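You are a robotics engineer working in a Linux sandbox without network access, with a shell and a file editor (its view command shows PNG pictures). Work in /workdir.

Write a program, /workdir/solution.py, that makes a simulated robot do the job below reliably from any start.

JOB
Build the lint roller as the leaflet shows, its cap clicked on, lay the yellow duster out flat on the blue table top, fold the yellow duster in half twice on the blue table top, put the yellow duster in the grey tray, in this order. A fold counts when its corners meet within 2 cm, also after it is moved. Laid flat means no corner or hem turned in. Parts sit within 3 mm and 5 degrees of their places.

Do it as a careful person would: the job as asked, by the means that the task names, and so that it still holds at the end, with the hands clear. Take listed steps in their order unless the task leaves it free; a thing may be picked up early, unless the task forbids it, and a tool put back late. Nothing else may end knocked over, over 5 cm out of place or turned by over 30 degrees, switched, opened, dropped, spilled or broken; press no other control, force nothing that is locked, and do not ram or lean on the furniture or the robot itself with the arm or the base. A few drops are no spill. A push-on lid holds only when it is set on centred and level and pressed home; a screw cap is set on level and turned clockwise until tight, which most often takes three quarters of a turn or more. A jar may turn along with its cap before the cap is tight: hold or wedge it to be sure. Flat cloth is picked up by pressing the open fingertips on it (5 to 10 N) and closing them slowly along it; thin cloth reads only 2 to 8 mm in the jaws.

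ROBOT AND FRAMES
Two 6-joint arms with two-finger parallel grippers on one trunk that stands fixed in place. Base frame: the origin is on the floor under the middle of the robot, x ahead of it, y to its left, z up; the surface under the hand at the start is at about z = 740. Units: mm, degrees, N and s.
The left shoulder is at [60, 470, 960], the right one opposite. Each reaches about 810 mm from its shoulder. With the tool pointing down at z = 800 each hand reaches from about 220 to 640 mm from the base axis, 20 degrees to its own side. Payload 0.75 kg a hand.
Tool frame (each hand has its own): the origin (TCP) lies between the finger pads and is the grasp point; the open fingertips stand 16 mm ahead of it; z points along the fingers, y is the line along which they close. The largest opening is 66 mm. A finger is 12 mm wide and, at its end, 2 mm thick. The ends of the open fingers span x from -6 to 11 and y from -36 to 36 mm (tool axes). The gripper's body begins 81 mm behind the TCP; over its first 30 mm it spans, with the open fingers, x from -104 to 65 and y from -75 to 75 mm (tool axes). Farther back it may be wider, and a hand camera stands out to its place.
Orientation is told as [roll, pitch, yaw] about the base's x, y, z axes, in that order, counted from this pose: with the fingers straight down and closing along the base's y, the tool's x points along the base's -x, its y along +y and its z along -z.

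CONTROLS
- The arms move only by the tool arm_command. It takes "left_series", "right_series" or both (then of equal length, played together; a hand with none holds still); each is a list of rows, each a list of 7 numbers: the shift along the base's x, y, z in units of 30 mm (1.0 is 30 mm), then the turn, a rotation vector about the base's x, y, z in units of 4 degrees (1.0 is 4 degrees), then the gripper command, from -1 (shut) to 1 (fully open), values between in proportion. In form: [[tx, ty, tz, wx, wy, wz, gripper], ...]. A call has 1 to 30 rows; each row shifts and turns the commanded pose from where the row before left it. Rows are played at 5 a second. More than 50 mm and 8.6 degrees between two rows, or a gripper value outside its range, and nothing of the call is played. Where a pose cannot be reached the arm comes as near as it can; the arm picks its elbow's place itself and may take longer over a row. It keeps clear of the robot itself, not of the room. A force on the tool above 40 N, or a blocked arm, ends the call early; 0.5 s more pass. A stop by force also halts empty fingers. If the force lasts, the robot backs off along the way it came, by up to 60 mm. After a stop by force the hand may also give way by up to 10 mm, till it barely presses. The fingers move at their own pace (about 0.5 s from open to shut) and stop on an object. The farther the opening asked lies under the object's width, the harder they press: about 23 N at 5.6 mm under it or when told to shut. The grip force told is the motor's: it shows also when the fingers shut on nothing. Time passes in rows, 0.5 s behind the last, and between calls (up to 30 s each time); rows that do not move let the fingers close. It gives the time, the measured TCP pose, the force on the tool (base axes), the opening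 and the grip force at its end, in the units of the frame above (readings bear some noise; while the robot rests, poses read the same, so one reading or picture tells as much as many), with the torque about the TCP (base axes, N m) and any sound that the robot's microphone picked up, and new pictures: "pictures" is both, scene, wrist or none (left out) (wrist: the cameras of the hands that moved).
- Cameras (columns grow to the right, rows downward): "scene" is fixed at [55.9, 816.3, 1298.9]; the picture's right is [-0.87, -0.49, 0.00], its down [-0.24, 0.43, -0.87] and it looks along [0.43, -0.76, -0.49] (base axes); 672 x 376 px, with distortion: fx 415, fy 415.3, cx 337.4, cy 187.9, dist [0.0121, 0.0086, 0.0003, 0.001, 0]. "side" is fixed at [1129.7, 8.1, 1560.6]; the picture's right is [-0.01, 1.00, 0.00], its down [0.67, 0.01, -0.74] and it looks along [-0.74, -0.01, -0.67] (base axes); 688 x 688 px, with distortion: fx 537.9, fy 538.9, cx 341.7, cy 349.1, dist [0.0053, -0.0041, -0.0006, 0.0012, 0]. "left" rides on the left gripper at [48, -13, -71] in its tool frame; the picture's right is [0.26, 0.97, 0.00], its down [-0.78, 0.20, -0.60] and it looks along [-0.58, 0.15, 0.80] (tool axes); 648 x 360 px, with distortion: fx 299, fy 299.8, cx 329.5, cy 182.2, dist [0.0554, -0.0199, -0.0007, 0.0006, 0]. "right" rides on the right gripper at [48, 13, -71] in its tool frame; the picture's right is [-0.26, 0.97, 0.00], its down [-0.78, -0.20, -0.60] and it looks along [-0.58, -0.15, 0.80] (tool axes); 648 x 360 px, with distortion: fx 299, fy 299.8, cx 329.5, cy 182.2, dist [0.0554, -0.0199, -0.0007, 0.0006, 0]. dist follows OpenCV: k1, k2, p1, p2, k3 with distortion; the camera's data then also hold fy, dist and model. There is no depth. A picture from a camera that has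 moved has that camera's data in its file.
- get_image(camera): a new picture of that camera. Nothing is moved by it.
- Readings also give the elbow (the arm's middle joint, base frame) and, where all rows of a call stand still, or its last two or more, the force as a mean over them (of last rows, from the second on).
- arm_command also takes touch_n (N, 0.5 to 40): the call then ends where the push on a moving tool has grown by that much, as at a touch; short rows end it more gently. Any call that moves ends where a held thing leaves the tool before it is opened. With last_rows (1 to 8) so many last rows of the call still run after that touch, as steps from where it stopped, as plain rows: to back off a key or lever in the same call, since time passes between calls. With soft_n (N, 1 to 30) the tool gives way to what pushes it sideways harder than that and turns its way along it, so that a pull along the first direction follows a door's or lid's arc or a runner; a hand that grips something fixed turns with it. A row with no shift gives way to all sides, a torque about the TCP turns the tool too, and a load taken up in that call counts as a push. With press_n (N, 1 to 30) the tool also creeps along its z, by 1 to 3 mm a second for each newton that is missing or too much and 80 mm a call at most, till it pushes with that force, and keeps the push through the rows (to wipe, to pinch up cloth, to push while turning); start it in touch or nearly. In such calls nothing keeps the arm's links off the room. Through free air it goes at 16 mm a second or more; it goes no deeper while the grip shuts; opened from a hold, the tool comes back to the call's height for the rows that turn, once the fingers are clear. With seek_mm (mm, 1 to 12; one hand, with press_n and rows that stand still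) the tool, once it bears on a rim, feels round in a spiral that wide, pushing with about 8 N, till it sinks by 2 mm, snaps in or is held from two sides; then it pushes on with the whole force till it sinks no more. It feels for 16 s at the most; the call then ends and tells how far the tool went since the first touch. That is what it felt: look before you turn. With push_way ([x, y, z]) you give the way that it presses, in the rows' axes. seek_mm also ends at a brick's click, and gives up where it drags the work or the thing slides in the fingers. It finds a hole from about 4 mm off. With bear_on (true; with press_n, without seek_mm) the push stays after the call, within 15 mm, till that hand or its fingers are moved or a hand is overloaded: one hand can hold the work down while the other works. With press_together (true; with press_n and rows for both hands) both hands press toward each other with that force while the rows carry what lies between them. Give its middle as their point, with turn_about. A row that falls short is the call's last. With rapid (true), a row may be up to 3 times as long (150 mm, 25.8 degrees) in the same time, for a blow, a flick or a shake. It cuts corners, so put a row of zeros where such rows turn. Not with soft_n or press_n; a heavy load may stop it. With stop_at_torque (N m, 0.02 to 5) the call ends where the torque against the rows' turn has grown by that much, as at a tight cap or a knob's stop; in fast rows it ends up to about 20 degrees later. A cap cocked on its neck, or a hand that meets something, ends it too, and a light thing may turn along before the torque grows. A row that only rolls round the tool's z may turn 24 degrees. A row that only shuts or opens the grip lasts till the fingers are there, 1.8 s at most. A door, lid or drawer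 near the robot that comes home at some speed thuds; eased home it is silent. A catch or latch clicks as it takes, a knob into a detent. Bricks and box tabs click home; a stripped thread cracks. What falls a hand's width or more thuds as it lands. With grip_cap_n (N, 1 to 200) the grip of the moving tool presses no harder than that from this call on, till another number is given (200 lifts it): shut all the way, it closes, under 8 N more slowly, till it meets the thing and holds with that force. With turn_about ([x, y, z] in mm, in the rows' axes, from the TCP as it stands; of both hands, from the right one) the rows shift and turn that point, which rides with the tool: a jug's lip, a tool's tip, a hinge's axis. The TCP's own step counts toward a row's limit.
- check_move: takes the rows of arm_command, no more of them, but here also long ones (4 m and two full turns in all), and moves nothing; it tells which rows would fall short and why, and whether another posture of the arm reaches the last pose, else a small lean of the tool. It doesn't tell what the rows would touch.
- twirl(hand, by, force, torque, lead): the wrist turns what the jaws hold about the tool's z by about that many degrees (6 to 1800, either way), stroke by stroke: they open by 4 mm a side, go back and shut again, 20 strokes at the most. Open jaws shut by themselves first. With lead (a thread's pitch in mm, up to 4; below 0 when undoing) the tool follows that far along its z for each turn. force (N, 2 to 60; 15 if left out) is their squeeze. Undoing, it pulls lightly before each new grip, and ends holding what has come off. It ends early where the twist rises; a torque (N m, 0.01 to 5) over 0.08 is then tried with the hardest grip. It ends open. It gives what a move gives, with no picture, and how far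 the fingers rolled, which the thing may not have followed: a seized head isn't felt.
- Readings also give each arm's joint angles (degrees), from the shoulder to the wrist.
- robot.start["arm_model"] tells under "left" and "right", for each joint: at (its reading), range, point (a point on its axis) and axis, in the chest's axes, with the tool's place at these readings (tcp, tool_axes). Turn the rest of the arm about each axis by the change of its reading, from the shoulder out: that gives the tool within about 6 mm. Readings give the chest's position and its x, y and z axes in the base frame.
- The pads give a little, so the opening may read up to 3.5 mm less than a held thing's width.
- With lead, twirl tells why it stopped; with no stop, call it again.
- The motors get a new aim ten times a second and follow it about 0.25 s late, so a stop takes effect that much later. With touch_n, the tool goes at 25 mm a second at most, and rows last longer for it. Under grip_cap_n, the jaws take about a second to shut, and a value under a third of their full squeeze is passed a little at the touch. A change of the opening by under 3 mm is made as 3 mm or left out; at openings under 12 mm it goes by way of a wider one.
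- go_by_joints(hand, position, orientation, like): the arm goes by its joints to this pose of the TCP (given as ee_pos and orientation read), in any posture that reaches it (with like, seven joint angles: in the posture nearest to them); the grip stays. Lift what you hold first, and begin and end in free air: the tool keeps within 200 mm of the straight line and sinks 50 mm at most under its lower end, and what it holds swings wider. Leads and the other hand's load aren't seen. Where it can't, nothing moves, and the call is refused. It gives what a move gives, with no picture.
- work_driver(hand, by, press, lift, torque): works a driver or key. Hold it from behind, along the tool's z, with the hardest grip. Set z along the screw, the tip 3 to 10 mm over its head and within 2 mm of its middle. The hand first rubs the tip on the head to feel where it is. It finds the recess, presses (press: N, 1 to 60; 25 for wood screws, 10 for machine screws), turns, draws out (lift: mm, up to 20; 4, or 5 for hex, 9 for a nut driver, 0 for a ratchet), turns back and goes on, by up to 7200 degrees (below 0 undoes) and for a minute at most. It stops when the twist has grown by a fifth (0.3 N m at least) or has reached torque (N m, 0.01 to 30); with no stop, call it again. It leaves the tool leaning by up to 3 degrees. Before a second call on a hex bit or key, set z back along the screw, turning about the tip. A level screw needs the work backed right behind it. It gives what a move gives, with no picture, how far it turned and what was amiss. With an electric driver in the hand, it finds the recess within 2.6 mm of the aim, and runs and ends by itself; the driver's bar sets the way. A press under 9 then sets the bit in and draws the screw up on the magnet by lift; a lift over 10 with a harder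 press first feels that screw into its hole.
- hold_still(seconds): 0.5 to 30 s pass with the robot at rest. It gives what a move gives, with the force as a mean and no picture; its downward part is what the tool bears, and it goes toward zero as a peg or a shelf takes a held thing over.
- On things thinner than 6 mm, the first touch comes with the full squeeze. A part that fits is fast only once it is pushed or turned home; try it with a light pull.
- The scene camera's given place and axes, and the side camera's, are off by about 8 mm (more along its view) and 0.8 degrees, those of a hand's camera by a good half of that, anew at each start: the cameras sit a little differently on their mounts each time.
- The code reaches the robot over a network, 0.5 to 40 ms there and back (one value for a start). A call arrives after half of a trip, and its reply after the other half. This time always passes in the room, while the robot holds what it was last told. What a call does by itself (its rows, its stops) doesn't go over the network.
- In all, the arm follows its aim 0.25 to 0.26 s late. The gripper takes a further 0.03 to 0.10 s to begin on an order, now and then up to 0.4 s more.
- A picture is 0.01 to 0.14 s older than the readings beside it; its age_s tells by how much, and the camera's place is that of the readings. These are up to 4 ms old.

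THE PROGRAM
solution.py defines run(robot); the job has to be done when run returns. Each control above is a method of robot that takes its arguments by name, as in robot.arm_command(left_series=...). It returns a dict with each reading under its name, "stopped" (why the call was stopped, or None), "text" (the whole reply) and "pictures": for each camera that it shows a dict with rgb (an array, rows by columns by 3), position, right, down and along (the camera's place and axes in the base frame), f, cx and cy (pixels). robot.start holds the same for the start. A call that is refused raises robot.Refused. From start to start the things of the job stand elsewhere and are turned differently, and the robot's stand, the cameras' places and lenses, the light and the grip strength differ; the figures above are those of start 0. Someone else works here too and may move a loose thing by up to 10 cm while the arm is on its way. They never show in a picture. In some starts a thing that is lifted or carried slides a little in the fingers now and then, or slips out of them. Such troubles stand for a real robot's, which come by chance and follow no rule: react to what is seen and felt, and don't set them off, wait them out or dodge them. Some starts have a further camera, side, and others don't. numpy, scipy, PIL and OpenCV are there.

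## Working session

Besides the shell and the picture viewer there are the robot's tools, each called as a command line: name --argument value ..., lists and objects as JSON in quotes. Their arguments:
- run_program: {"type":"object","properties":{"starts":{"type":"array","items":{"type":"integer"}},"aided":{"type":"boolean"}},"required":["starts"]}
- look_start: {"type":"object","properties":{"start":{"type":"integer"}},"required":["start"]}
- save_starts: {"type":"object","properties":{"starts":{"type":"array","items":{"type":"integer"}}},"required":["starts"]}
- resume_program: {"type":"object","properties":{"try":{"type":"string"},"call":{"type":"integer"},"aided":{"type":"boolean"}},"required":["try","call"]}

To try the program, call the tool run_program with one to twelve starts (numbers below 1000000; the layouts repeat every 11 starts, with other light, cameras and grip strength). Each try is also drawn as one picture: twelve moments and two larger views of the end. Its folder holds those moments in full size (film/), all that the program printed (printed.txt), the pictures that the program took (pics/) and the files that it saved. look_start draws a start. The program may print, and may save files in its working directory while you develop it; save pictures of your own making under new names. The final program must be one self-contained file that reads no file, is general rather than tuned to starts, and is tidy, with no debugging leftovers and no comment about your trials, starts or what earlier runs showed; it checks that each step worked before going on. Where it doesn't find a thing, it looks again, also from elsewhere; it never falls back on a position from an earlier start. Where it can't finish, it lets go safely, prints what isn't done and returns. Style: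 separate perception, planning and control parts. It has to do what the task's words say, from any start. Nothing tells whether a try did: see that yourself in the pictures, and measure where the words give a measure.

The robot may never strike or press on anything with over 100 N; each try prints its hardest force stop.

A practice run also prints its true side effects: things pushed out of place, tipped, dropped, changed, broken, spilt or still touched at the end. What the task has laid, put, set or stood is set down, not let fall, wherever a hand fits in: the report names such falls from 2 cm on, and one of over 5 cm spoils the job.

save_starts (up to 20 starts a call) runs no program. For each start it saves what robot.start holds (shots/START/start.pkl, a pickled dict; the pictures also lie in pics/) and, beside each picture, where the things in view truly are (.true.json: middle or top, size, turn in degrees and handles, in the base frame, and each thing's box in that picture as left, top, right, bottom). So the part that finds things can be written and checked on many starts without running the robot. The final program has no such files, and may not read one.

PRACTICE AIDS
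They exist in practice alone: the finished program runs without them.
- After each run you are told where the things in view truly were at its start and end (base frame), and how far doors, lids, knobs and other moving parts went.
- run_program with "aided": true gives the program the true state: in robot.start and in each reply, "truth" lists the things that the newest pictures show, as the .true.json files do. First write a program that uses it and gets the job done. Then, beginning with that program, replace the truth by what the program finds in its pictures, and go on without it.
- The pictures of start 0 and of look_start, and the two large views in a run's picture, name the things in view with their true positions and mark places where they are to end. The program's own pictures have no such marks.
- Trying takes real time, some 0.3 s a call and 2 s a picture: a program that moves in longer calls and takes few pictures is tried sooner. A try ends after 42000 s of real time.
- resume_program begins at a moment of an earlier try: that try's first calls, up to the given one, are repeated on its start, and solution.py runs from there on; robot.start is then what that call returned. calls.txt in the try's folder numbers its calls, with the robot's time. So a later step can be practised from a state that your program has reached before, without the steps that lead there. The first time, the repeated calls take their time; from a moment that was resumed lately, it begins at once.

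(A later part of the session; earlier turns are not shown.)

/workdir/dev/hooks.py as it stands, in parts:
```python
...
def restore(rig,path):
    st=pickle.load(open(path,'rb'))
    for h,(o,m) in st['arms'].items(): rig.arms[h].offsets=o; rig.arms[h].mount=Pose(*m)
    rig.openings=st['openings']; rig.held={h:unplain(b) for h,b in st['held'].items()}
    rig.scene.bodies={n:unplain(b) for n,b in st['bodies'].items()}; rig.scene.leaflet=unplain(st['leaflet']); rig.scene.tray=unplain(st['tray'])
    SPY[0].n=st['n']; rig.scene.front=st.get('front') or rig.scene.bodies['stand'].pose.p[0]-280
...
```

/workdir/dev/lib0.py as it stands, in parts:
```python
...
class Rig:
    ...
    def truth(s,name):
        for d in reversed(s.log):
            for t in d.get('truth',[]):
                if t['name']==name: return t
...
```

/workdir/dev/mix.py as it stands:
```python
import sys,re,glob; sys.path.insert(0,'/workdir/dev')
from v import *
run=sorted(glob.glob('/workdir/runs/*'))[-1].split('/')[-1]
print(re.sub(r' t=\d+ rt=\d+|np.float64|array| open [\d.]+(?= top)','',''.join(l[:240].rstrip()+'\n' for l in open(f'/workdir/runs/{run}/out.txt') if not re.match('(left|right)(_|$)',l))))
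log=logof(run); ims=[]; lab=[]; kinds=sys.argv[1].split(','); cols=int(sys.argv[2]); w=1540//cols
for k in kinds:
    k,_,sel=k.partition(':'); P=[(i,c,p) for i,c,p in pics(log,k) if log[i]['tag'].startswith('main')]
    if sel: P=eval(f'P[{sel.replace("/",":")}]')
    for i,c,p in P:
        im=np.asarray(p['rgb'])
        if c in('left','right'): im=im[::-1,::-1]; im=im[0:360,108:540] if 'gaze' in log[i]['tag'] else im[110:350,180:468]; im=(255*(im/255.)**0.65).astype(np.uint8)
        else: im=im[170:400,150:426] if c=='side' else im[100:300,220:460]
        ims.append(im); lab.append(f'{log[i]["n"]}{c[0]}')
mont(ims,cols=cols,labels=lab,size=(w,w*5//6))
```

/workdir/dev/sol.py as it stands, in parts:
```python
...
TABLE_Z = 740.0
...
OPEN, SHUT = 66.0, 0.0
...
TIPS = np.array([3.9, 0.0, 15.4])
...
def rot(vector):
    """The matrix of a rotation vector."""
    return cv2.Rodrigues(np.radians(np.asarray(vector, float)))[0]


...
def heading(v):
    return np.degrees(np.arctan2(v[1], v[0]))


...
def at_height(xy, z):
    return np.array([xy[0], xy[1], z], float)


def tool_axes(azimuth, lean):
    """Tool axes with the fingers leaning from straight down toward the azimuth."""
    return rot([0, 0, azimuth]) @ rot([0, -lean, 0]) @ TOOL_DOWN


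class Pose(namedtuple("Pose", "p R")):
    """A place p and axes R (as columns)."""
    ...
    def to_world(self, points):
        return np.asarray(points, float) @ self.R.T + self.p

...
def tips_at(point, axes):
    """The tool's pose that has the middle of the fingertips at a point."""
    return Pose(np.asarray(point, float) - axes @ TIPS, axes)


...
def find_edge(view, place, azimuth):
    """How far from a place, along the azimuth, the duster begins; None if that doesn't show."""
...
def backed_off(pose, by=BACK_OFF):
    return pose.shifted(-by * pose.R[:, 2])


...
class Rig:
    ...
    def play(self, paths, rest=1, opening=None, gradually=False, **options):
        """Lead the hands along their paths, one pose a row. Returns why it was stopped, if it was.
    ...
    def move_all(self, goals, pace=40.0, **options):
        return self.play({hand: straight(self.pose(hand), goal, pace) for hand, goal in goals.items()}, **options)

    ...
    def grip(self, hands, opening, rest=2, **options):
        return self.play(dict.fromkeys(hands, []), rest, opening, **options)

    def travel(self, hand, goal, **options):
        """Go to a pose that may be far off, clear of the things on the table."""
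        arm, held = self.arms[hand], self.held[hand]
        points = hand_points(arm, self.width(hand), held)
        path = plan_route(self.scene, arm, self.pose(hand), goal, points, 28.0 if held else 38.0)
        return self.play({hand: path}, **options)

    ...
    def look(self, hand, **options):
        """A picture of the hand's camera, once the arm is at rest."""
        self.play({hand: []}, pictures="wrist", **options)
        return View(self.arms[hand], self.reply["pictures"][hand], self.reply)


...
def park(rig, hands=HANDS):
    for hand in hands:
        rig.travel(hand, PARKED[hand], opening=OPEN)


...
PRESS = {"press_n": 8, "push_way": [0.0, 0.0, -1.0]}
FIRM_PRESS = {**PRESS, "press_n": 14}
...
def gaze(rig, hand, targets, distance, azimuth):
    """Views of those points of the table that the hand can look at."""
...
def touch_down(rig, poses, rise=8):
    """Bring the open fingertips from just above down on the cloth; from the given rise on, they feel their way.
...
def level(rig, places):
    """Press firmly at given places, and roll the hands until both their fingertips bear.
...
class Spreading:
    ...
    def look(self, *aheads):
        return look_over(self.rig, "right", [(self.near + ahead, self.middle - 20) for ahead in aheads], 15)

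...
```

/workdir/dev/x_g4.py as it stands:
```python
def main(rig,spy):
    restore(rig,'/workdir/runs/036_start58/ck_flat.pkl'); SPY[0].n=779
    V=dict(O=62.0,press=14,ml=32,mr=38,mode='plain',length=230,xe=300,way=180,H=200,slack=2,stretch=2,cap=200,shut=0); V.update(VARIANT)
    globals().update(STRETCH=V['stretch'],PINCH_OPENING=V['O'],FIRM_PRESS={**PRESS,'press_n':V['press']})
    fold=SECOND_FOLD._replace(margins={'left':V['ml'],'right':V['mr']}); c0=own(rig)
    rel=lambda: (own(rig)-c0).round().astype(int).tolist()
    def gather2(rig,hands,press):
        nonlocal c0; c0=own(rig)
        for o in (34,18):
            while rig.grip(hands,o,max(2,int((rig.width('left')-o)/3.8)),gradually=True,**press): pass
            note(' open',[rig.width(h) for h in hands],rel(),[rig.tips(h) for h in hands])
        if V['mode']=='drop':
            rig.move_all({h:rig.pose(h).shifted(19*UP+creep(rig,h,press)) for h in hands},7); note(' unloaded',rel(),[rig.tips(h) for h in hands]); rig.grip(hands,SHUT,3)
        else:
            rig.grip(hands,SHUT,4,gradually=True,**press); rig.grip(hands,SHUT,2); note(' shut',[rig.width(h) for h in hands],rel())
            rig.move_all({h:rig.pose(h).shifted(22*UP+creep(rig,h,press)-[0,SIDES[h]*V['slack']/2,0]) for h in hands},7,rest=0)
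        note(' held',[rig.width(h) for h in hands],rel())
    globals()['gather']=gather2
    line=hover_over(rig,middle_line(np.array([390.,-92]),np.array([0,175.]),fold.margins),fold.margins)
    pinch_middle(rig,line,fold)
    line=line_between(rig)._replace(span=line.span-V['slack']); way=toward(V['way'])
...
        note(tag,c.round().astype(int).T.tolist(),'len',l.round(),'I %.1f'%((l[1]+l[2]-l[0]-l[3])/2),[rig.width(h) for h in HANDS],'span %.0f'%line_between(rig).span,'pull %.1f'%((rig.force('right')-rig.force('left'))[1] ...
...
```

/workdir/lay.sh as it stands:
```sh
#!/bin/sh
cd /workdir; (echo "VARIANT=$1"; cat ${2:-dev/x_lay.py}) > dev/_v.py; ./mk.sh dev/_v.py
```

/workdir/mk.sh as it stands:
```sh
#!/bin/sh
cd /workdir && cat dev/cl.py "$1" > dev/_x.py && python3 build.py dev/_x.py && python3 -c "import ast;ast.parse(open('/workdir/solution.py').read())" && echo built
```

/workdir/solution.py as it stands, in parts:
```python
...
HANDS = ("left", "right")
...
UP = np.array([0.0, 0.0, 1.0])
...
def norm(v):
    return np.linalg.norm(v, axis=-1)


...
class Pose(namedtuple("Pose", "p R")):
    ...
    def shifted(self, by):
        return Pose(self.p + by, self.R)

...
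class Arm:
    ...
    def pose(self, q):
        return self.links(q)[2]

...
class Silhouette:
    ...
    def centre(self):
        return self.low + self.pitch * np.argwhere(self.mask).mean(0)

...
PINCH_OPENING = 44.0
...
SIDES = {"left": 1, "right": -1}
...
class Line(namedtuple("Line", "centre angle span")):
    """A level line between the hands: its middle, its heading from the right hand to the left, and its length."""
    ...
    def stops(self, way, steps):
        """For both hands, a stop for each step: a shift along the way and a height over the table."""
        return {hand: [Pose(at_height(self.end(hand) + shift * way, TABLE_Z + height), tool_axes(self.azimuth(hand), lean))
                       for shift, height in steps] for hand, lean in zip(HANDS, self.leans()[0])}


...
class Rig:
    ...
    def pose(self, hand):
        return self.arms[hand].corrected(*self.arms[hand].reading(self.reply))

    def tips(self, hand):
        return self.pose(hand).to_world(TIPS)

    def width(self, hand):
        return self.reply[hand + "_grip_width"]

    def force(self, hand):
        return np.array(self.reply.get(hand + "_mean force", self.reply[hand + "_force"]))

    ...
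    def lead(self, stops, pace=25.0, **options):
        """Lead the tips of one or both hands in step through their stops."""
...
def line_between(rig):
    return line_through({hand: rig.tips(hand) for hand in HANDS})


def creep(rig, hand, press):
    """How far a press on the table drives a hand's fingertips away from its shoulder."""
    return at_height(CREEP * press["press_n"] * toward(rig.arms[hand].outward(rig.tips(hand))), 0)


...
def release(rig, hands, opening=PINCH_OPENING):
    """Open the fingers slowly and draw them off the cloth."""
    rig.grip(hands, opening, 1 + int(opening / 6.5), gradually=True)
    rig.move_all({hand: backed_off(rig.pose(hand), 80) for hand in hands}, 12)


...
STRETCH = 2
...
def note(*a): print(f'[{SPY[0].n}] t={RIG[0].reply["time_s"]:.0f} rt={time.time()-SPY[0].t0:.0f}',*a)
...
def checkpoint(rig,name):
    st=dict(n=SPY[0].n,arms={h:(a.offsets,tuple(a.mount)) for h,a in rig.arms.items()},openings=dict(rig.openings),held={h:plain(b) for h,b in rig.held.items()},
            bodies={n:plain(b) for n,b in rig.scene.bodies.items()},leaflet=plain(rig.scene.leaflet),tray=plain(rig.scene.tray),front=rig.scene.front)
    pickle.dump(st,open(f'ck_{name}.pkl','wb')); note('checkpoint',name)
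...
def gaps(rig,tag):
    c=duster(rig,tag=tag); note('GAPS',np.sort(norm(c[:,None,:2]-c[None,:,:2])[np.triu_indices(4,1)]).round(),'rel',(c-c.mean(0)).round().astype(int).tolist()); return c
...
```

```bash
cd /workdir && python3 - <<'EOF'
s=open('dev/x_g4.py').read()
s=s.replace("H=200,slack=2)","H=200,slack=2,stretch=2,cap=200,shut=0)").replace("globals().update(PINCH_OPENING=V['O'],","globals().update(STRETCH=V['stretch'],PINCH_OPENING=V['O'],")
s=s.replace("rig.pose(h).shifted(22*UP+creep(rig,h,press))","rig.pose(h).shifted(22*UP+creep(rig,h,press)-[0,SIDES[h]*V['slack']/2,0])")
i=s.index("    rig.lead(line.stops(way,[(0,70)])")
s=s[:i]+'''    def rel3(tag):
        rig.robot.get_image(camera='side'); c=np.array(SPY[0].truth['duster']['own_corners'])[[0,3,2,1]]-rig.tips('left'); l=norm(c[:,::2])
        note(tag,c.round().astype(int).T.tolist(),'len',l.round(),'I %.1f'%((l[1]+l[2]-l[0]-l[3])/2),[rig.width(h) for h in HANDS],'span %.0f'%line_between(rig).span,'pull %.1f'%((rig.force('right')-rig.force('left'))[1]/2))
    rel3('=held')
    rig.lead(line.stops(way,[(0,70)]),8); rel3('=70')
    rig.lead(line.stops(way,[(0,V['H'])]),15,rest=3); rel3('=hang'); checkpoint(rig,'lifted')
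    laid=Line(np.array([V['xe'],line.centre[1]]),90,line.span); steps=[(-215,200),(-210,180),(-180,150),(-145,125),(-35,28),(0,20)]
    rig.lead(laid.stops(way,steps[:1]),15,rest=3); rig.lead(laid.stops(way,steps[1:]),15); rel3('=low')
    release(rig,HANDS,24); gaps(rig,'=end')
'''
open('dev/x_g4.py','w').write(s)
EOF
cat > dev/o.sh <<'EOF'
#!/bin/sh
# last N runs, lines matching pattern
for r in $(ls -d /workdir/runs/* | tail -${1:-1}); do echo "== $(basename $r) $(grep -h '^VARIANT=' $r/solution.py)"; grep -E "${2:-.}" $r/out.txt | grep -vE '^(left|right)' | sed -E 's/ t=[0-9]+ rt=[0-9]+//; s/np.float64//g; s/array//g; s/^\[[0-9]+\] //' | cut -c1-${3:-200}; done
EOF
chmod +x dev/o.sh; ./lay.sh "dict(slack=9,stretch=0)" dev/x_g4.py
```

```text
built
```

resume_program --try "049_start58" --call 779 --aided true

```text
start 58: the program ran to its end; ended at 1251 s after 45 calls; force stops 0; side effects: none; picture: runs/062_start58/film.png
truly, at the start (base frame, mm): roller drum middle [322.0, 168.0, 784.0], turned -48.0 degrees; bearing ring middle [306.0, 338.0, 746.0], turned -147.0 degrees; fresh lint roll middle [402.0, 222.0, 790.0], turned 15.0 degrees; roller cover middle [610.0, 371.0, 802.0], turned -35.0 degrees; roller end cap middle [212.0, 192.0, 749.0], turned 137.0 degrees; yellow duster middle [517.0, -117.0, 762.0], its own corners [[605.0, -31.0, 768.0], [506.0, -91.0, 741.0], [398.0, -151.0, 741.0], [585.0, -128.0, 768.0]], 20% lying open; blue table top top [560.0, -45.0, 740.0], turned -90.0 degrees; tray top [390.0, -390.0, 744.0], turned -90.0 degrees; lint roller handle middle [490.0, 225.0, 849.0], turned -90.0 degrees
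truly, at the end (base frame, mm): roller cover middle [488.0, 224.0, 903.0], turned 15.0 degrees; yellow duster middle [357.0, -92.0, 747.0], its own corners [[404.0, -4.0, 741.0], [448.0, -8.0, 745.0], [460.0, -14.0, 744.0], [425.0, -18.0, 741.0]], 27% lying open; blue table top top [560.0, -45.0, 740.0], turned -90.0 degrees; tray top [390.0, -390.0, 744.0], turned -90.0 degrees; grey tray middle [390.0, -390.0, 755.0], turned -90.0 degrees; lint roller handle middle [489.0, 225.0, 849.0], turned -90.0 degrees
```

```bash
cd /workdir && ./lay.sh "dict(slack=9,stretch=0,mode='drop',ml=24)" dev/x_g4.py
```

```text
built
```

resume_program --try "049_start58" --call 779 --aided true

```text
start 58: the program ran to its end; ended at 1251 s after 43 calls; force stops 0; side effects: none; picture: runs/063_start58/film.png
truly, at the start (base frame, mm): roller drum middle [322.0, 168.0, 784.0], turned -48.0 degrees; bearing ring middle [306.0, 338.0, 746.0], turned -147.0 degrees; fresh lint roll middle [402.0, 222.0, 790.0], turned 15.0 degrees; roller cover middle [610.0, 371.0, 802.0], turned -35.0 degrees; roller end cap middle [212.0, 192.0, 749.0], turned 137.0 degrees; yellow duster middle [517.0, -117.0, 762.0], its own corners [[605.0, -31.0, 768.0], [506.0, -91.0, 741.0], [398.0, -151.0, 741.0], [585.0, -128.0, 768.0]], 20% lying open; blue table top top [560.0, -45.0, 740.0], turned -90.0 degrees; tray top [390.0, -390.0, 744.0], turned -90.0 degrees; lint roller handle middle [490.0, 225.0, 849.0], turned -90.0 degrees
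truly, at the end (base frame, mm): roller cover middle [488.0, 224.0, 903.0], turned 15.0 degrees; yellow duster middle [357.0, -88.0, 745.0], its own corners [[422.0, 6.0, 741.0], [446.0, -2.0, 744.0], [465.0, -16.0, 742.0], [433.0, -8.0, 742.0]], 28% lying open; blue table top top [560.0, -45.0, 740.0], turned -90.0 degrees; tray top [390.0, -390.0, 744.0], turned -90.0 degrees; grey tray middle [390.0, -390.0, 755.0], turned -90.0 degrees; lint roller handle middle [489.0, 225.0, 849.0], turned -90.0 degrees
```

```bash
cd /workdir && dev/o.sh 2 ' =|GAPS|  level|  open \[| shut \[| held|unloaded|Error|stop'
```

```text
== 062_start58 VARIANT=dict(slack=9,stretch=0)
  level left 2.5 62.0 [386.2 -32.3 744.7]
  level right 1.5 66.0 [ 388.4 -144.4  743. ]
 open [33.7, 34.0] [[13, -5], [-18, -2], [-18, -2], [13, -4]] [([384.3, -33.9, 744.6]), ([ 388.6, -146.9,  743.2])]
 open [17.5, 18.2] [[20, -7], [-26, -3], [-26, -2], [21, -6]] [([383.8, -34.8, 744.6]), ([ 389. , -147.3,  743.1])]
 shut [3.6, 3.0] [[24, -8], [-34, 2], [-28, 0], [24, -8]]
 held [3.6, 3.0] [[24, -7], [-34, 2], [-28, 0], [24, -8]]
  shut [3.6, 3.0] [([383.8, -36.2, 744.9]), ([ 384.9, -144.7,  748.3])]
shut [[239, -7, 743], [530, -1, 743], [545, -13, 743], [243, -15, 741]] open 0.42 top 775.0 
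=held [[-145, -141, 161, 146], [29, 21, 23, 35], [-2, -4, -2, -2]] len [145. 141. 161. 146.] I 5.5 [3.6, 3.0] span 108 pull -6.2
=70 [[-126, -122, 145, 130], [21, 14, 18, 30], [-50, -52, -49, -50]] len [135. 132. 154. 140.] I 5.4 [3.6, 3.0] span 109 pull -0.1
=hang [[-21, -6, 27, 27], [26, 19, 22, 33], [-148, -152, -166, -145]] len [149. 152. 168. 147.] I 11.7 [3.6, 3.0] span 92 pull 0.5
=low [[103, 124, 160, 147], [32, 18, 23, 29], [-20, -21, -19, -17]] len [105. 126. 161. 148.] I 17.0 [3.6, 3.0] span 111 pull 7.5
=end [[404, -4, 741], [448, -8, 745], [460, -14, 744], [425, -18, 741]] open 0.27 top 770.0 
GAPS [13. 25. 25. 35. 44. 57.] rel [[-30, 7, -2], [14, 3, 2], [26, -3, 1], [-9, -7, -2]]
== 063_start58 VARIANT=dict(slack=9,stretch=0,mode='drop',ml=24)
  level left 3.5 64.7 [385.8 -24.8 744.6]
  level right -0.5 65.3 [ 387.2 -143.5  743.1]
 open [33.7, 32.7] [[15, 1], [-16, 3], [-16, 4], [15, 0]] [([386.1, -23.5, 744.8]), ([ 388.9, -144.3,  743.1])]
 open [16.8, 17.5] [[25, 2], [-28, 4], [-26, 5], [26, 1]] [([385.8, -23.5, 744.9]), ([ 389.3, -144.4,  743.2])]
 unloaded [[23, 1], [-27, 3], [-26, 4], [24, 1]] [([382.4, -22. , 751.3]), ([ 387.5, -145.7,  747.5])]
 held [4.0, 8.2] [[29, 3], [-36, 8], [-26, 5], [25, -1]]
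  shut [4.0, 8.2] [([382.5, -23.6, 751.6]), ([ 387.7, -145.2,  748. ])]
shut [[244, 3, 745], [529, 5, 743], [548, -9, 743], [244, -7, 741]] open 0.42 top 774.0 
=held [[-139, -139, 165, 146], [27, 17, 15, 29], [-7, -11, -9, -9]] len [139. 139. 166. 147.] I 9.6 [4.0, 8.2] span 121 pull -1.8
=70 [[-120, -120, 151, 132], [22, 13, 10, 25], [-47, -51, -49, -49]] len [129. 131. 159. 141.] I 9.7 [4.0, 3.3] span 115 pull 0.2
=hang [[-10, 5, 36, 35], [31, 24, 6, 20], [-147, -147, -170, -150]] len [148. 147. 174. 154.] I 9.7 [4.0, 3.3] span 101 pull 0.8
=low [[126, 137, 168, 149], [29, 15, 7, 21], [-17, -16, -16, -14]] len [127. 138. 168. 149.] I 14.9 [4.0, 3.3] span 122 pull 7.1
=end [[422, 6, 741], [446, -2, 744], [465, -16, 742], [433, -8, 742]] open 0.28 top 770.0 
GAPS [14. 18. 24. 25. 33. 48.] rel [[-20, 11, -1], [4, 3, 2], [24, -11, 0], [-8, -3, 0]]
```

```bash
cd /workdir && cat > dev/x_k1.py <<'EOF'
def find_corner(view, guess, ways):
    edges=[find_edge(view, guess+12*a+16*b, heading(a)) for a,b in (ways,ways[::-1])]
    return None if None in edges else guess+sum((12+e)*a for e,a in zip(edges,ways))
def main(rig,spy):
    restore(rig,'/workdir/runs/036_start58/ck_flat.pkl'); SPY[0].n=738
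    V=dict(flap=32,gap=9,h=2.0,press=14,ml=15,mr=20,lean=-10,top=10,back=175,H=135,short=27,low=16,tilt=0,fwd=14,open=50); V.update(VARIANT)
    O=V['flap']+V['gap']; P={**PRESS,'press_n':V['press']}; globals().update(PINCH_OPENING=O,FIRM_PRESS=P)
    way=np.array([1.,0]); across=np.array([0,1.]); M={'left':V['ml'],'right':V['mr']}
    near={'left':np.array([260.,-20]),'right':np.array([261.,-188])}
    axes=lambda h,t: rot([0,-t,0])@tool_axes(90*SIDES[h],V['lean'])
    stance=lambda h: tips_at(at_height(near[h]+(V['flap']-O/2)*way-SIDES[h]*M[h]*across,TABLE_Z),axes(h,3))
    def rel(tag):
        rig.robot.get_image(camera='side'); c=np.array(SPY[0].truth['duster']['own_corners'])[[0,3,1,2]]
        note('=',tag,'moved-tips',(c[:2]-rig.tips('left')).round().astype(int).tolist(),'far',c[2:].astype(int).tolist(),[rig.width(h) for h in HANDS],[rig.tips(h).round().tolist() for h in HANDS]); return c
    for h in HANDS:
        rig.travel(h,backed_off(stance(h),42),opening=O)
        c=find_corner(rig.look(h),near[h],(way,-SIDES[h]*across)); note('corner',h,near[h],c)
        if c is not None: near[h]=c
    level(rig,touch_down(rig,{h:stance(h) for h in HANDS},10)); rig.grip(HANDS,O,1,pictures='wrist',**P); rel('level')
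    tilt=lambda o: min(np.degrees(np.arcsin(V['h']/max(o,3))),V['top'])
    def at(h,o,t0):
        p0=t0[h]; t=tilt(o)-tilt(O); R=rot([0,-t,0])@p0.R
        return tips_at(p0.to_world(TIPS)+[(O-o)/2,0,0],R)
    t0={h:rig.pose(h) for h in HANDS}; os_=np.linspace(O,0,13)
    for a,b in ((0,6),(6,12)):
        paths={h:[Pose(rig.pose(h).p+at(h,os_[k],t0).p-at(h,os_[a],t0).p,at(h,os_[k],t0).R) for k in range(a+1,b+1)] for h in HANDS}
        rig.play(paths,0,os_[b],gradually=True,pictures='wrist',**P); rel('closing')
    rig.grip(HANDS,SHUT,3)
    rig.move_all({h:rig.pose(h).shifted(22*UP+creep(rig,h,P)) for h in HANDS},7,rest=0,pictures='wrist'); rel('unloaded'); checkpoint(rig,'gripped')
    line=line_between(rig); line=line._replace(span=line.span-2); x0=line.centre[0]
    def go(steps,pace=12,y=line.centre[1],t=0,**k): rig.lead({h:[Pose(np.array([x,y+SIDES[h]*line.span/2,TABLE_Z+z]),axes(h,t)) for x,z in steps] for h in HANDS},pace,**k)
    go([(x0,45)]); rel('45')
    go([(x0-15,V['H']),(V['back'],V['H'])]); rel('drawn')
    go([(V['back']+110,150)],pictures='wrist'); c=rel('upright'); checkpoint(rig,'upright')
    far=c[2:].mean(0); gx=far[0]-V['short']; gy=line.centre[1]+far[1]-c[:2,1].mean()
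    go([(gx-85,112),(gx-45,72),(gx-18,36)],y=gy,t=-V['tilt'],pictures='wrist'); rel('hover')
    go([(gx,V['low'])],6,y=gy,t=-V['tilt'],pictures='wrist'); rel('landed')
    rig.move_all({h:rig.pose(h).shifted([V['fwd']-V['open']/2+12,0,0]) for h in HANDS},2,rest=3,opening=V['open'],gradually=True,pictures='wrist'); rel('opened')
    rig.move_all({h:backed_off(rig.pose(h),80) for h in HANDS},10); park(rig); gaps(rig,'=end'); gaze(rig,'right',[np.array([gx-60,gy])],300,15)
EOF
./lay.sh "{}" dev/x_k1.py
```

```text
built
```

resume_program --try "039_start58" --call 738 --aided true

```text
start 58: the program ran to its end; ended at 1218 s after 50 calls; force stops 1, the hardest at 50 N; side effects: none; picture: runs/064_start58/film.png
truly, at the start (base frame, mm): roller drum middle [322.0, 168.0, 784.0], turned -48.0 degrees; bearing ring middle [306.0, 338.0, 746.0], turned -147.0 degrees; fresh lint roll middle [402.0, 222.0, 790.0], turned 15.0 degrees; roller cover middle [610.0, 371.0, 802.0], turned -35.0 degrees; roller end cap middle [212.0, 192.0, 749.0], turned 137.0 degrees; yellow duster middle [517.0, -117.0, 762.0], its own corners [[605.0, -31.0, 768.0], [506.0, -91.0, 741.0], [398.0, -151.0, 741.0], [585.0, -128.0, 768.0]], 20% lying open; blue table top top [560.0, -45.0, 740.0], turned -90.0 degrees; tray top [390.0, -390.0, 744.0], turned -90.0 degrees; lint roller handle middle [490.0, 225.0, 849.0], turned -90.0 degrees
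truly, at the end (base frame, mm): roller cover middle [488.0, 224.0, 903.0], turned 15.0 degrees; yellow duster middle [372.0, -100.0, 747.0], its own corners [[420.0, -12.0, 769.0], [458.0, -21.0, 746.0], [466.0, -34.0, 744.0], [413.0, -7.0, 761.0]], 26% lying open; blue table top top [560.0, -45.0, 740.0], turned -90.0 degrees; tray top [390.0, -390.0, 744.0], turned -90.0 degrees; lint roller handle middle [489.0, 225.0, 849.0], turned -90.0 degrees; grey tray middle [390.0, -390.0, 755.0], turned -90.0 degrees
```

```bash
cd /workdir && python3 dev/mix.py left:1/,right:1/,side:-5/ 8
```

```text
[740] corner left [260. -20.] [257. -23.]
[742] corner right [ 261. -188.] [ 258.  -197.5]
[761] level left -3.5:46:1 -2.8:15:1 -1.9:-18:3 -2.7:17:3 -2.9:10:3 -3.0:21:3 -3.0:22:3 -3.2:21:3 -3.4:22:3 -3.5:29:3
[761] level right 3.8:-29:4 3.4:-46:4 2.6:5:3 2.6:-44:4 2.5:8:3 2.5:-33:3 2.4:-11:3 2.4:-21:3 1.6:44:1 1.9:24:1
[763] = level moved-tips [[-9, 18, 2], [-4, 13, -3]] far [[611, -14, 743], [622, -28, 744]] [40.3, 40.9] [[270.0, -40.0, 744.0], [267.0, -181.0, 743.0]]
  [764] main/play stop: stopped in row 6 (left hand): the held thing left the tool; the commanded pose is now the measured one | sound: None
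[765] = closing moved-tips [[-7, 12, 11], [-5, 7, -3]] far [[592, -5, 743], [603, -18, 744]] [20.8, 19.5] [[264.0, -38.0, 744.0], [273.0, -181.0, 743.0]]
  [766] main/play stop: stopped in row 5 (right hand): the force on the tool passed its limit at 50 N (the readings are from after the stop); the commanded pose is now the measured one | sound: None
[767] = closing moved-tips [[-1, 5, 11], [0, 3, 7]] far [[592, -5, 743], [603, -18, 744]] [3.6, 11.2] [[273.0, -48.0, 744.0], [281.0, -177.0, 743.0]]
[770] = unloaded moved-tips [[1, 5, 10], [2, 3, 8]] far [[592, -5, 743], [603, -18, 744]] [2.0, 10.9] [[273.0, -50.0, 761.0], [284.0, -173.0, 764.0]]
[770] checkpoint gripped
[772] = 45 moved-tips [[3, 4, 11], [3, 2, 8]] far [[591, -4, 743], [603, -18, 744]] [2.0, 10.9] [[279.0, -55.0, 791.0], [277.0, -171.0, 785.0]]
[774] = drawn moved-tips [[4, 3, 10], [4, 1, 7]] far [[442, -15, 743], [454, -29, 744]] [2.0, 10.9] [[175.0, -49.0, 869.0], [178.0, -174.0, 876.0]]
[776] = upright moved-tips [[4, 3, 11], [4, 1, 8]] far [[442, -15, 743], [454, -29, 744]] [2.0, 10.9] [[285.0, -52.0, 895.0], [285.0, -171.0, 889.0]]
[776] checkpoint upright
[778] = hover moved-tips [[3, 4, 11], [3, 3, 8]] far [[442, -15, 743], [454, -29, 744]] [2.0, 10.9] [[398.0, -24.0, 776.0], [400.0, -144.0, 774.0]]
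[780] = landed moved-tips [[3, 4, 11], [3, 2, 8]] far [[459, -21, 747], [467, -34, 743]] [2.0, 10.9] [[423.0, -24.0, 756.0], [422.0, -145.0, 756.0]]
[782] = opened moved-tips [[-6, 11, 12], [-18, 12, -2]] far [[458, -21, 746], [466, -34, 744]] [49.8, 49.8] [[424.0, -24.0, 755.0], [423.0, -146.0, 756.0]]
[786] =end [[420, -12, 769], [458, -21, 746], [466, -34, 744], [413, -7, 761]] top 772.0
[786] GAPS [ 9. 15. 39. 47. 51. 59.] rel [[-19, 6, 14], [19, -2, -9], [27, -16, -11], [-26, 12, 6]]
```

View /workdir/view/m.png

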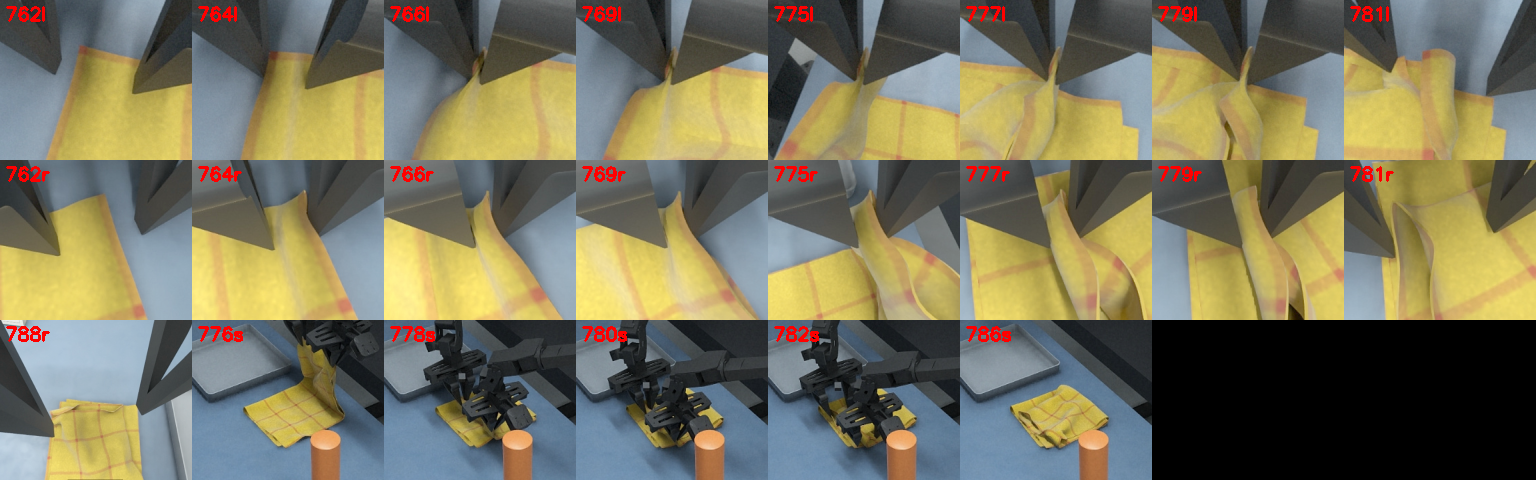

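```bash
cd /workdir && cat > dev/x_k2.py <<'EOF'
def main(rig,spy):
    ck,variants,R=VARIANT
    restore(rig,f'/workdir/runs/{ck}/ck_upright.pkl'); line=line_between(rig); line=line._replace(span=line.span+3)
    axes=lambda h,t: rot([0,-t,0])@tool_axes(90*SIDES[h],-10)
    def rel(tag):
        rig.robot.get_image(camera='side'); c=np.array(SPY[0].truth['duster']['own_corners'])[[0,3,1,2]]
        note('=',tag,'moved-tips',(c[:2]-rig.tips('left')).round().astype(int).tolist(),'far',c[2:].astype(int).tolist(),'ahead',(c[2:].mean(0)-rig.tips('left'))[:2].round(),[rig.tips(h).round().tolist() for h in HANDS]); return c
    def go(steps,pace=12,y=0,t=0,**k): rig.lead({h:[Pose(np.array([x,y+SIDES[h]*line.span/2,TABLE_Z+z]),axes(h,t)) for x,z in steps] for h in HANDS},pace,**k)
    c=rel('start')
    for k,v in enumerate(variants):
        V=dict(short=14,over=0,low=14,arc=[(-84,140),(-39,105),(-16,75),(-4,40),(0,20)],drag=6); V.update(v)
        far=c[2:].mean(0); gx=far[0]-V['short']+V['over']; gy=line_between(rig).centre[1]+far[1]-c[:2,1].mean()
        if k: go([(gx-35,70),(gx-120,145)],y=gy)
        go([(gx+x,z) for x,z in V['arc'][:3]],y=gy); rel(f'75 {v}')
        go([(gx+x,z) for x,z in V['arc'][3:]]+[(gx+V['drag'],V['low'])],8,y=gy,pictures='wrist'); c=rel('landed')
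    rig.grip(HANDS,10,1)
    rig.move_all({h:rig.pose(h).shifted([R['open']/2+R['fwd'],0,0]) for h in HANDS},3,rest=1,opening=R['open'],gradually=True,pictures='wrist'); rel('opened')
    rig.move_all({h:rig.pose(h).shifted([R['fwd2'],0,60]) for h in HANDS},8); park(rig); gaps(rig,'=end'); gaze(rig,'right',[np.array([gx-60,gy])],300,15)
EOF
./lay.sh "('064_start58',[dict(over=-10),dict(over=10),dict()],dict(open=30,fwd=16,fwd2=10))" dev/x_k2.py
```

```text
built
```

resume_program --try "064_start58" --call 776 --aided true

```text
start 58: the program ran to its end; ended at 1241 s after 24 calls; force stops 1, the hardest at 50 N; side effects: none; picture: runs/065_start58/film.png
truly, at the start (base frame, mm): roller drum middle [322.0, 168.0, 784.0], turned -48.0 degrees; bearing ring middle [306.0, 338.0, 746.0], turned -147.0 degrees; fresh lint roll middle [402.0, 222.0, 790.0], turned 15.0 degrees; roller cover middle [610.0, 371.0, 802.0], turned -35.0 degrees; roller end cap middle [212.0, 192.0, 749.0], turned 137.0 degrees; yellow duster middle [517.0, -117.0, 762.0], its own corners [[605.0, -31.0, 768.0], [506.0, -91.0, 741.0], [398.0, -151.0, 741.0], [585.0, -128.0, 768.0]], 20% lying open; blue table top top [560.0, -45.0, 740.0], turned -90.0 degrees; tray top [390.0, -390.0, 744.0], turned -90.0 degrees; lint roller handle middle [490.0, 225.0, 849.0], turned -90.0 degrees
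truly, at the end (base frame, mm): roller cover middle [492.0, 222.0, 903.0], turned 50.0 degrees; yellow duster middle [389.0, -101.0, 746.0], its own corners [[480.0, -21.0, 773.0], [453.0, -22.0, 741.0], [462.0, -37.0, 742.0], [464.0, -15.0, 748.0]], 29% lying open; blue table top top [560.0, -45.0, 740.0], turned -90.0 degrees; tray top [390.0, -390.0, 744.0], turned -90.0 degrees; grey tray middle [390.0, -390.0, 755.0], turned -90.0 degrees; lint roller handle middle [490.0, 225.0, 849.0], turned -88.0 degrees
```

```bash
cd /workdir && python3 dev/mix.py left:-2/,right:-3/,side:-1/ 6
```

```text
[777] = start moved-tips [[4, 3, 11], [4, 1, 8]] far [[442, -15, 743], [454, -29, 744]] ahead [163.  30.] [[285.0, -52.0, 895.0], [285.0, -171.0, 889.0]]
[779] = 75 {'over': -10} moved-tips [[3, 4, 11], [3, 2, 8]] far [[442, -15, 743], [454, -29, 744]] ahead [40.  1.] [[408.0, -23.0, 812.0], [408.0, -145.0, 811.0]]
[781] = landed moved-tips [[4, 4, 11], [4, 3, 8]] far [[442, -16, 742], [455, -29, 741]] ahead [18.  0.] [[430.0, -23.0, 755.0], [431.0, -144.0, 755.0]]
[784] = 75 {'over': 10} moved-tips [[3, 4, 11], [4, 2, 8]] far [[450, -18, 743], [460, -32, 743]] ahead [27.  1.] [[428.0, -26.0, 823.0], [428.0, -148.0, 815.0]]
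[786] = landed moved-tips [[3, 5, 10], [3, 3, 7]] far [[452, -18, 741], [461, -33, 741]] ahead [ 9. -3.] [[448.0, -23.0, 752.0], [450.0, -147.0, 755.0]]
[789] = 75 {} moved-tips [[3, 4, 11], [3, 3, 8]] far [[451, -21, 743], [461, -36, 742]] ahead [30.  3.] [[426.0, -32.0, 825.0], [426.0, -153.0, 817.0]]
[791] = landed moved-tips [[3, 4, 10], [3, 3, 7]] far [[455, -23, 740], [463, -38, 741]] ahead [16. -3.] [[443.0, -27.0, 747.0], [448.0, -152.0, 754.0]]
[794] = opened moved-tips [[0, 7, 23], [-7, -2, 1]] far [[453, -22, 741], [462, -37, 742]] ahead [-18.  -3.] [[476.0, -27.0, 749.0], [478.0, -152.0, 753.0]]
[798] =end [[480, -21, 773], [453, -22, 741], [462, -37, 742], [464, -15, 748]] top 773.0
[798] GAPS [13. 17. 17. 22. 24. 27.] rel [[15, 3, 22], [-12, 2, -10], [-3, -13, -9], [-1, 9, -3]]
```

View /workdir/view/m.png

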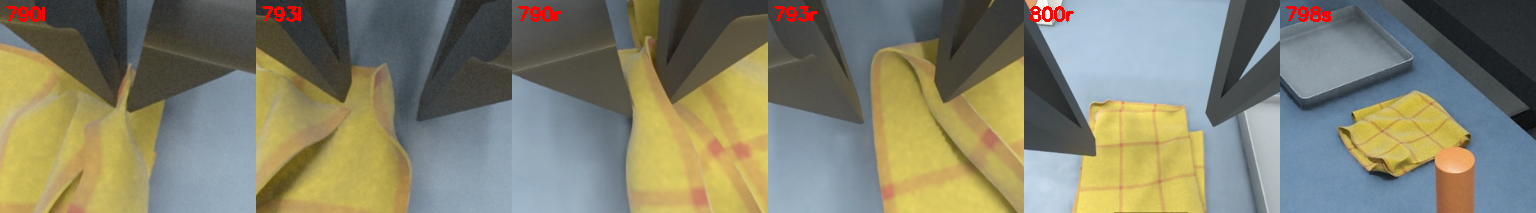

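```bash
cd /workdir && wc -l src/* && cat dev/x_k1.py && cat dev/x_k2.py
```

```text
   243 src/a_geometry.py
   389 src/b_vision.py
   110 src/c_scene.py
   127 src/d_cloth.py
   486 src/e_planning.py
   113 src/f_control.py
    74 src/g_survey.py
   323 src/h_roller.py
   321 src/i_duster.py
   223 src/j_folding.py
  2409 total
def find_corner(view, guess, ways):
    edges=[find_edge(view, guess+12*a+16*b, heading(a)) for a,b in (ways,ways[::-1])]
    return None if None in edges else guess+sum((12+e)*a for e,a in zip(edges,ways))
def main(rig,spy):
    restore(rig,'/workdir/runs/036_start58/ck_flat.pkl'); SPY[0].n=738
    V=dict(flap=32,gap=9,h=2.0,press=14,ml=15,mr=20,lean=-10,top=10,back=175,H=135,short=27,low=16,tilt=0,fwd=14,open=50); V.update(VARIANT)
    O=V['flap']+V['gap']; P={**PRESS,'press_n':V['press']}; globals().update(PINCH_OPENING=O,FIRM_PRESS=P)
    way=np.array([1.,0]); across=np.array([0,1.]); M={'left':V['ml'],'right':V['mr']}
    near={'left':np.array([260.,-20]),'right':np.array([261.,-188])}
    axes=lambda h,t: rot([0,-t,0])@tool_axes(90*SIDES[h],V['lean'])
    stance=lambda h: tips_at(at_height(near[h]+(V['flap']-O/2)*way-SIDES[h]*M[h]*across,TABLE_Z),axes(h,3))
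    def rel(tag):
        rig.robot.get_image(camera='side'); c=np.array(SPY[0].truth['duster']['own_corners'])[[0,3,1,2]]
        note('=',tag,'moved-tips',(c[:2]-rig.tips('left')).round().astype(int).tolist(),'far',c[2:].astype(int).tolist(),[rig.width(h) for h in HANDS],[rig.tips(h).round().tolist() for h in HANDS]); return c
    for h in HANDS:
        rig.travel(h,backed_off(stance(h),42),opening=O)
        c=find_corner(rig.look(h),near[h],(way,-SIDES[h]*across)); note('corner',h,near[h],c)
        if c is not None: near[h]=c
    level(rig,touch_down(rig,{h:stance(h) for h in HANDS},10)); rig.grip(HANDS,O,1,pictures='wrist',**P); rel('level')
    tilt=lambda o: min(np.degrees(np.arcsin(V['h']/max(o,3))),V['top'])
    def at(h,o,t0):
        p0=t0[h]; t=tilt(o)-tilt(O); R=rot([0,-t,0])@p0.R
        return tips_at(p0.to_world(TIPS)+[(O-o)/2,0,0],R)
    t0={h:rig.pose(h) for h in HANDS}; os_=np.linspace(O,0,13)
    for a,b in ((0,6),(6,12)):
        paths={h:[Pose(rig.pose(h).p+at(h,os_[k],t0).p-at(h,os_[a],t0).p,at(h,os_[k],t0).R) for k in range(a+1,b+1)] for h in HANDS}
        rig.play(paths,0,os_[b],gradually=True,pictures='wrist',**P); rel('closing')
    rig.grip(HANDS,SHUT,3)
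    rig.move_all({h:rig.pose(h).shifted(22*UP+creep(rig,h,P)) for h in HANDS},7,rest=0,pictures='wrist'); rel('unloaded'); checkpoint(rig,'gripped')
    line=line_between(rig); line=line._replace(span=line.span-2); x0=line.centre[0]
    def go(steps,pace=12,y=line.centre[1],t=0,**k): rig.lead({h:[Pose(np.array([x,y+SIDES[h]*line.span/2,TABLE_Z+z]),axes(h,t)) for x,z in steps] for h in HANDS},pace,**k)
    go([(x0,45)]); rel('45')
    go([(x0-15,V['H']),(V['back'],V['H'])]); rel('drawn')
    go([(V['back']+110,150)],pictures='wrist'); c=rel('upright'); checkpoint(rig,'upright')
    far=c[2:].mean(0); gx=far[0]-V['short']; gy=line.centre[1]+far[1]-c[:2,1].mean()
    go([(gx-85,112),(gx-45,72),(gx-18,36)],y=gy,t=-V['tilt'],pictures='wrist'); rel('hover')
    go([(gx,V['low'])],6,y=gy,t=-V['tilt'],pictures='wrist'); rel('landed')
    rig.move_all({h:rig.pose(h).shifted([V['fwd']-V['open']/2+12,0,0]) for h in HANDS},2,rest=3,opening=V['open'],gradually=True,pictures='wrist'); rel('opened')
    rig.move_all({h:backed_off(rig.pose(h),80) for h in HANDS},10); park(rig); gaps(rig,'=end'); gaze(rig,'right',[np.array([gx-60,gy])],300,15)
def main(rig,spy):
    ck,variants,R=VARIANT
    restore(rig,f'/workdir/runs/{ck}/ck_upright.pkl'); line=line_between(rig); line=line._replace(span=line.span+3)
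    axes=lambda h,t: rot([0,-t,0])@tool_axes(90*SIDES[h],-10)
    def rel(tag):
        rig.robot.get_image(camera='side'); c=np.array(SPY[0].truth['duster']['own_corners'])[[0,3,1,2]]
        note('=',tag,'moved-tips',(c[:2]-rig.tips('left')).round().astype(int).tolist(),'far',c[2:].astype(int).tolist(),'ahead',(c[2:].mean(0)-rig.tips('left'))[:2].round(),[rig.tips(h).round().tolist() for h in HANDS]); return c
    def go(steps,pace=12,y=0,t=0,**k): rig.lead({h:[Pose(np.array([x,y+SIDES[h]*line.span/2,TABLE_Z+z]),axes(h,t)) for x,z in steps] for h in HANDS},pace,**k)
    c=rel('start')
    for k,v in enumerate(variants):
        V=dict(short=14,over=0,low=14,arc=[(-84,140),(-39,105),(-16,75),(-4,40),(0,20)],drag=6); V.update(v)
        far=c[2:].mean(0); gx=far[0]-V['short']+V['over']; gy=line_between(rig).centre[1]+far[1]-c[:2,1].mean()
        if k: go([(gx-35,70),(gx-120,145)],y=gy)
        go([(gx+x,z) for x,z in V['arc'][:3]],y=gy); rel(f'75 {v}')
        go([(gx+x,z) for x,z in V['arc'][3:]]+[(gx+V['drag'],V['low'])],8,y=gy,pictures='wrist'); c=rel('landed')
    rig.grip(HANDS,10,1)
    rig.move_all({h:rig.pose(h).shifted([R['open']/2+R['fwd'],0,0]) for h in HANDS},3,rest=1,opening=R['open'],gradually=True,pictures='wrist'); rel('opened')
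    rig.move_all({h:rig.pose(h).shifted([R['fwd2'],0,60]) for h in HANDS},8); park(rig); gaps(rig,'=end'); gaze(rig,'right',[np.array([gx-60,gy])],300,15)
```

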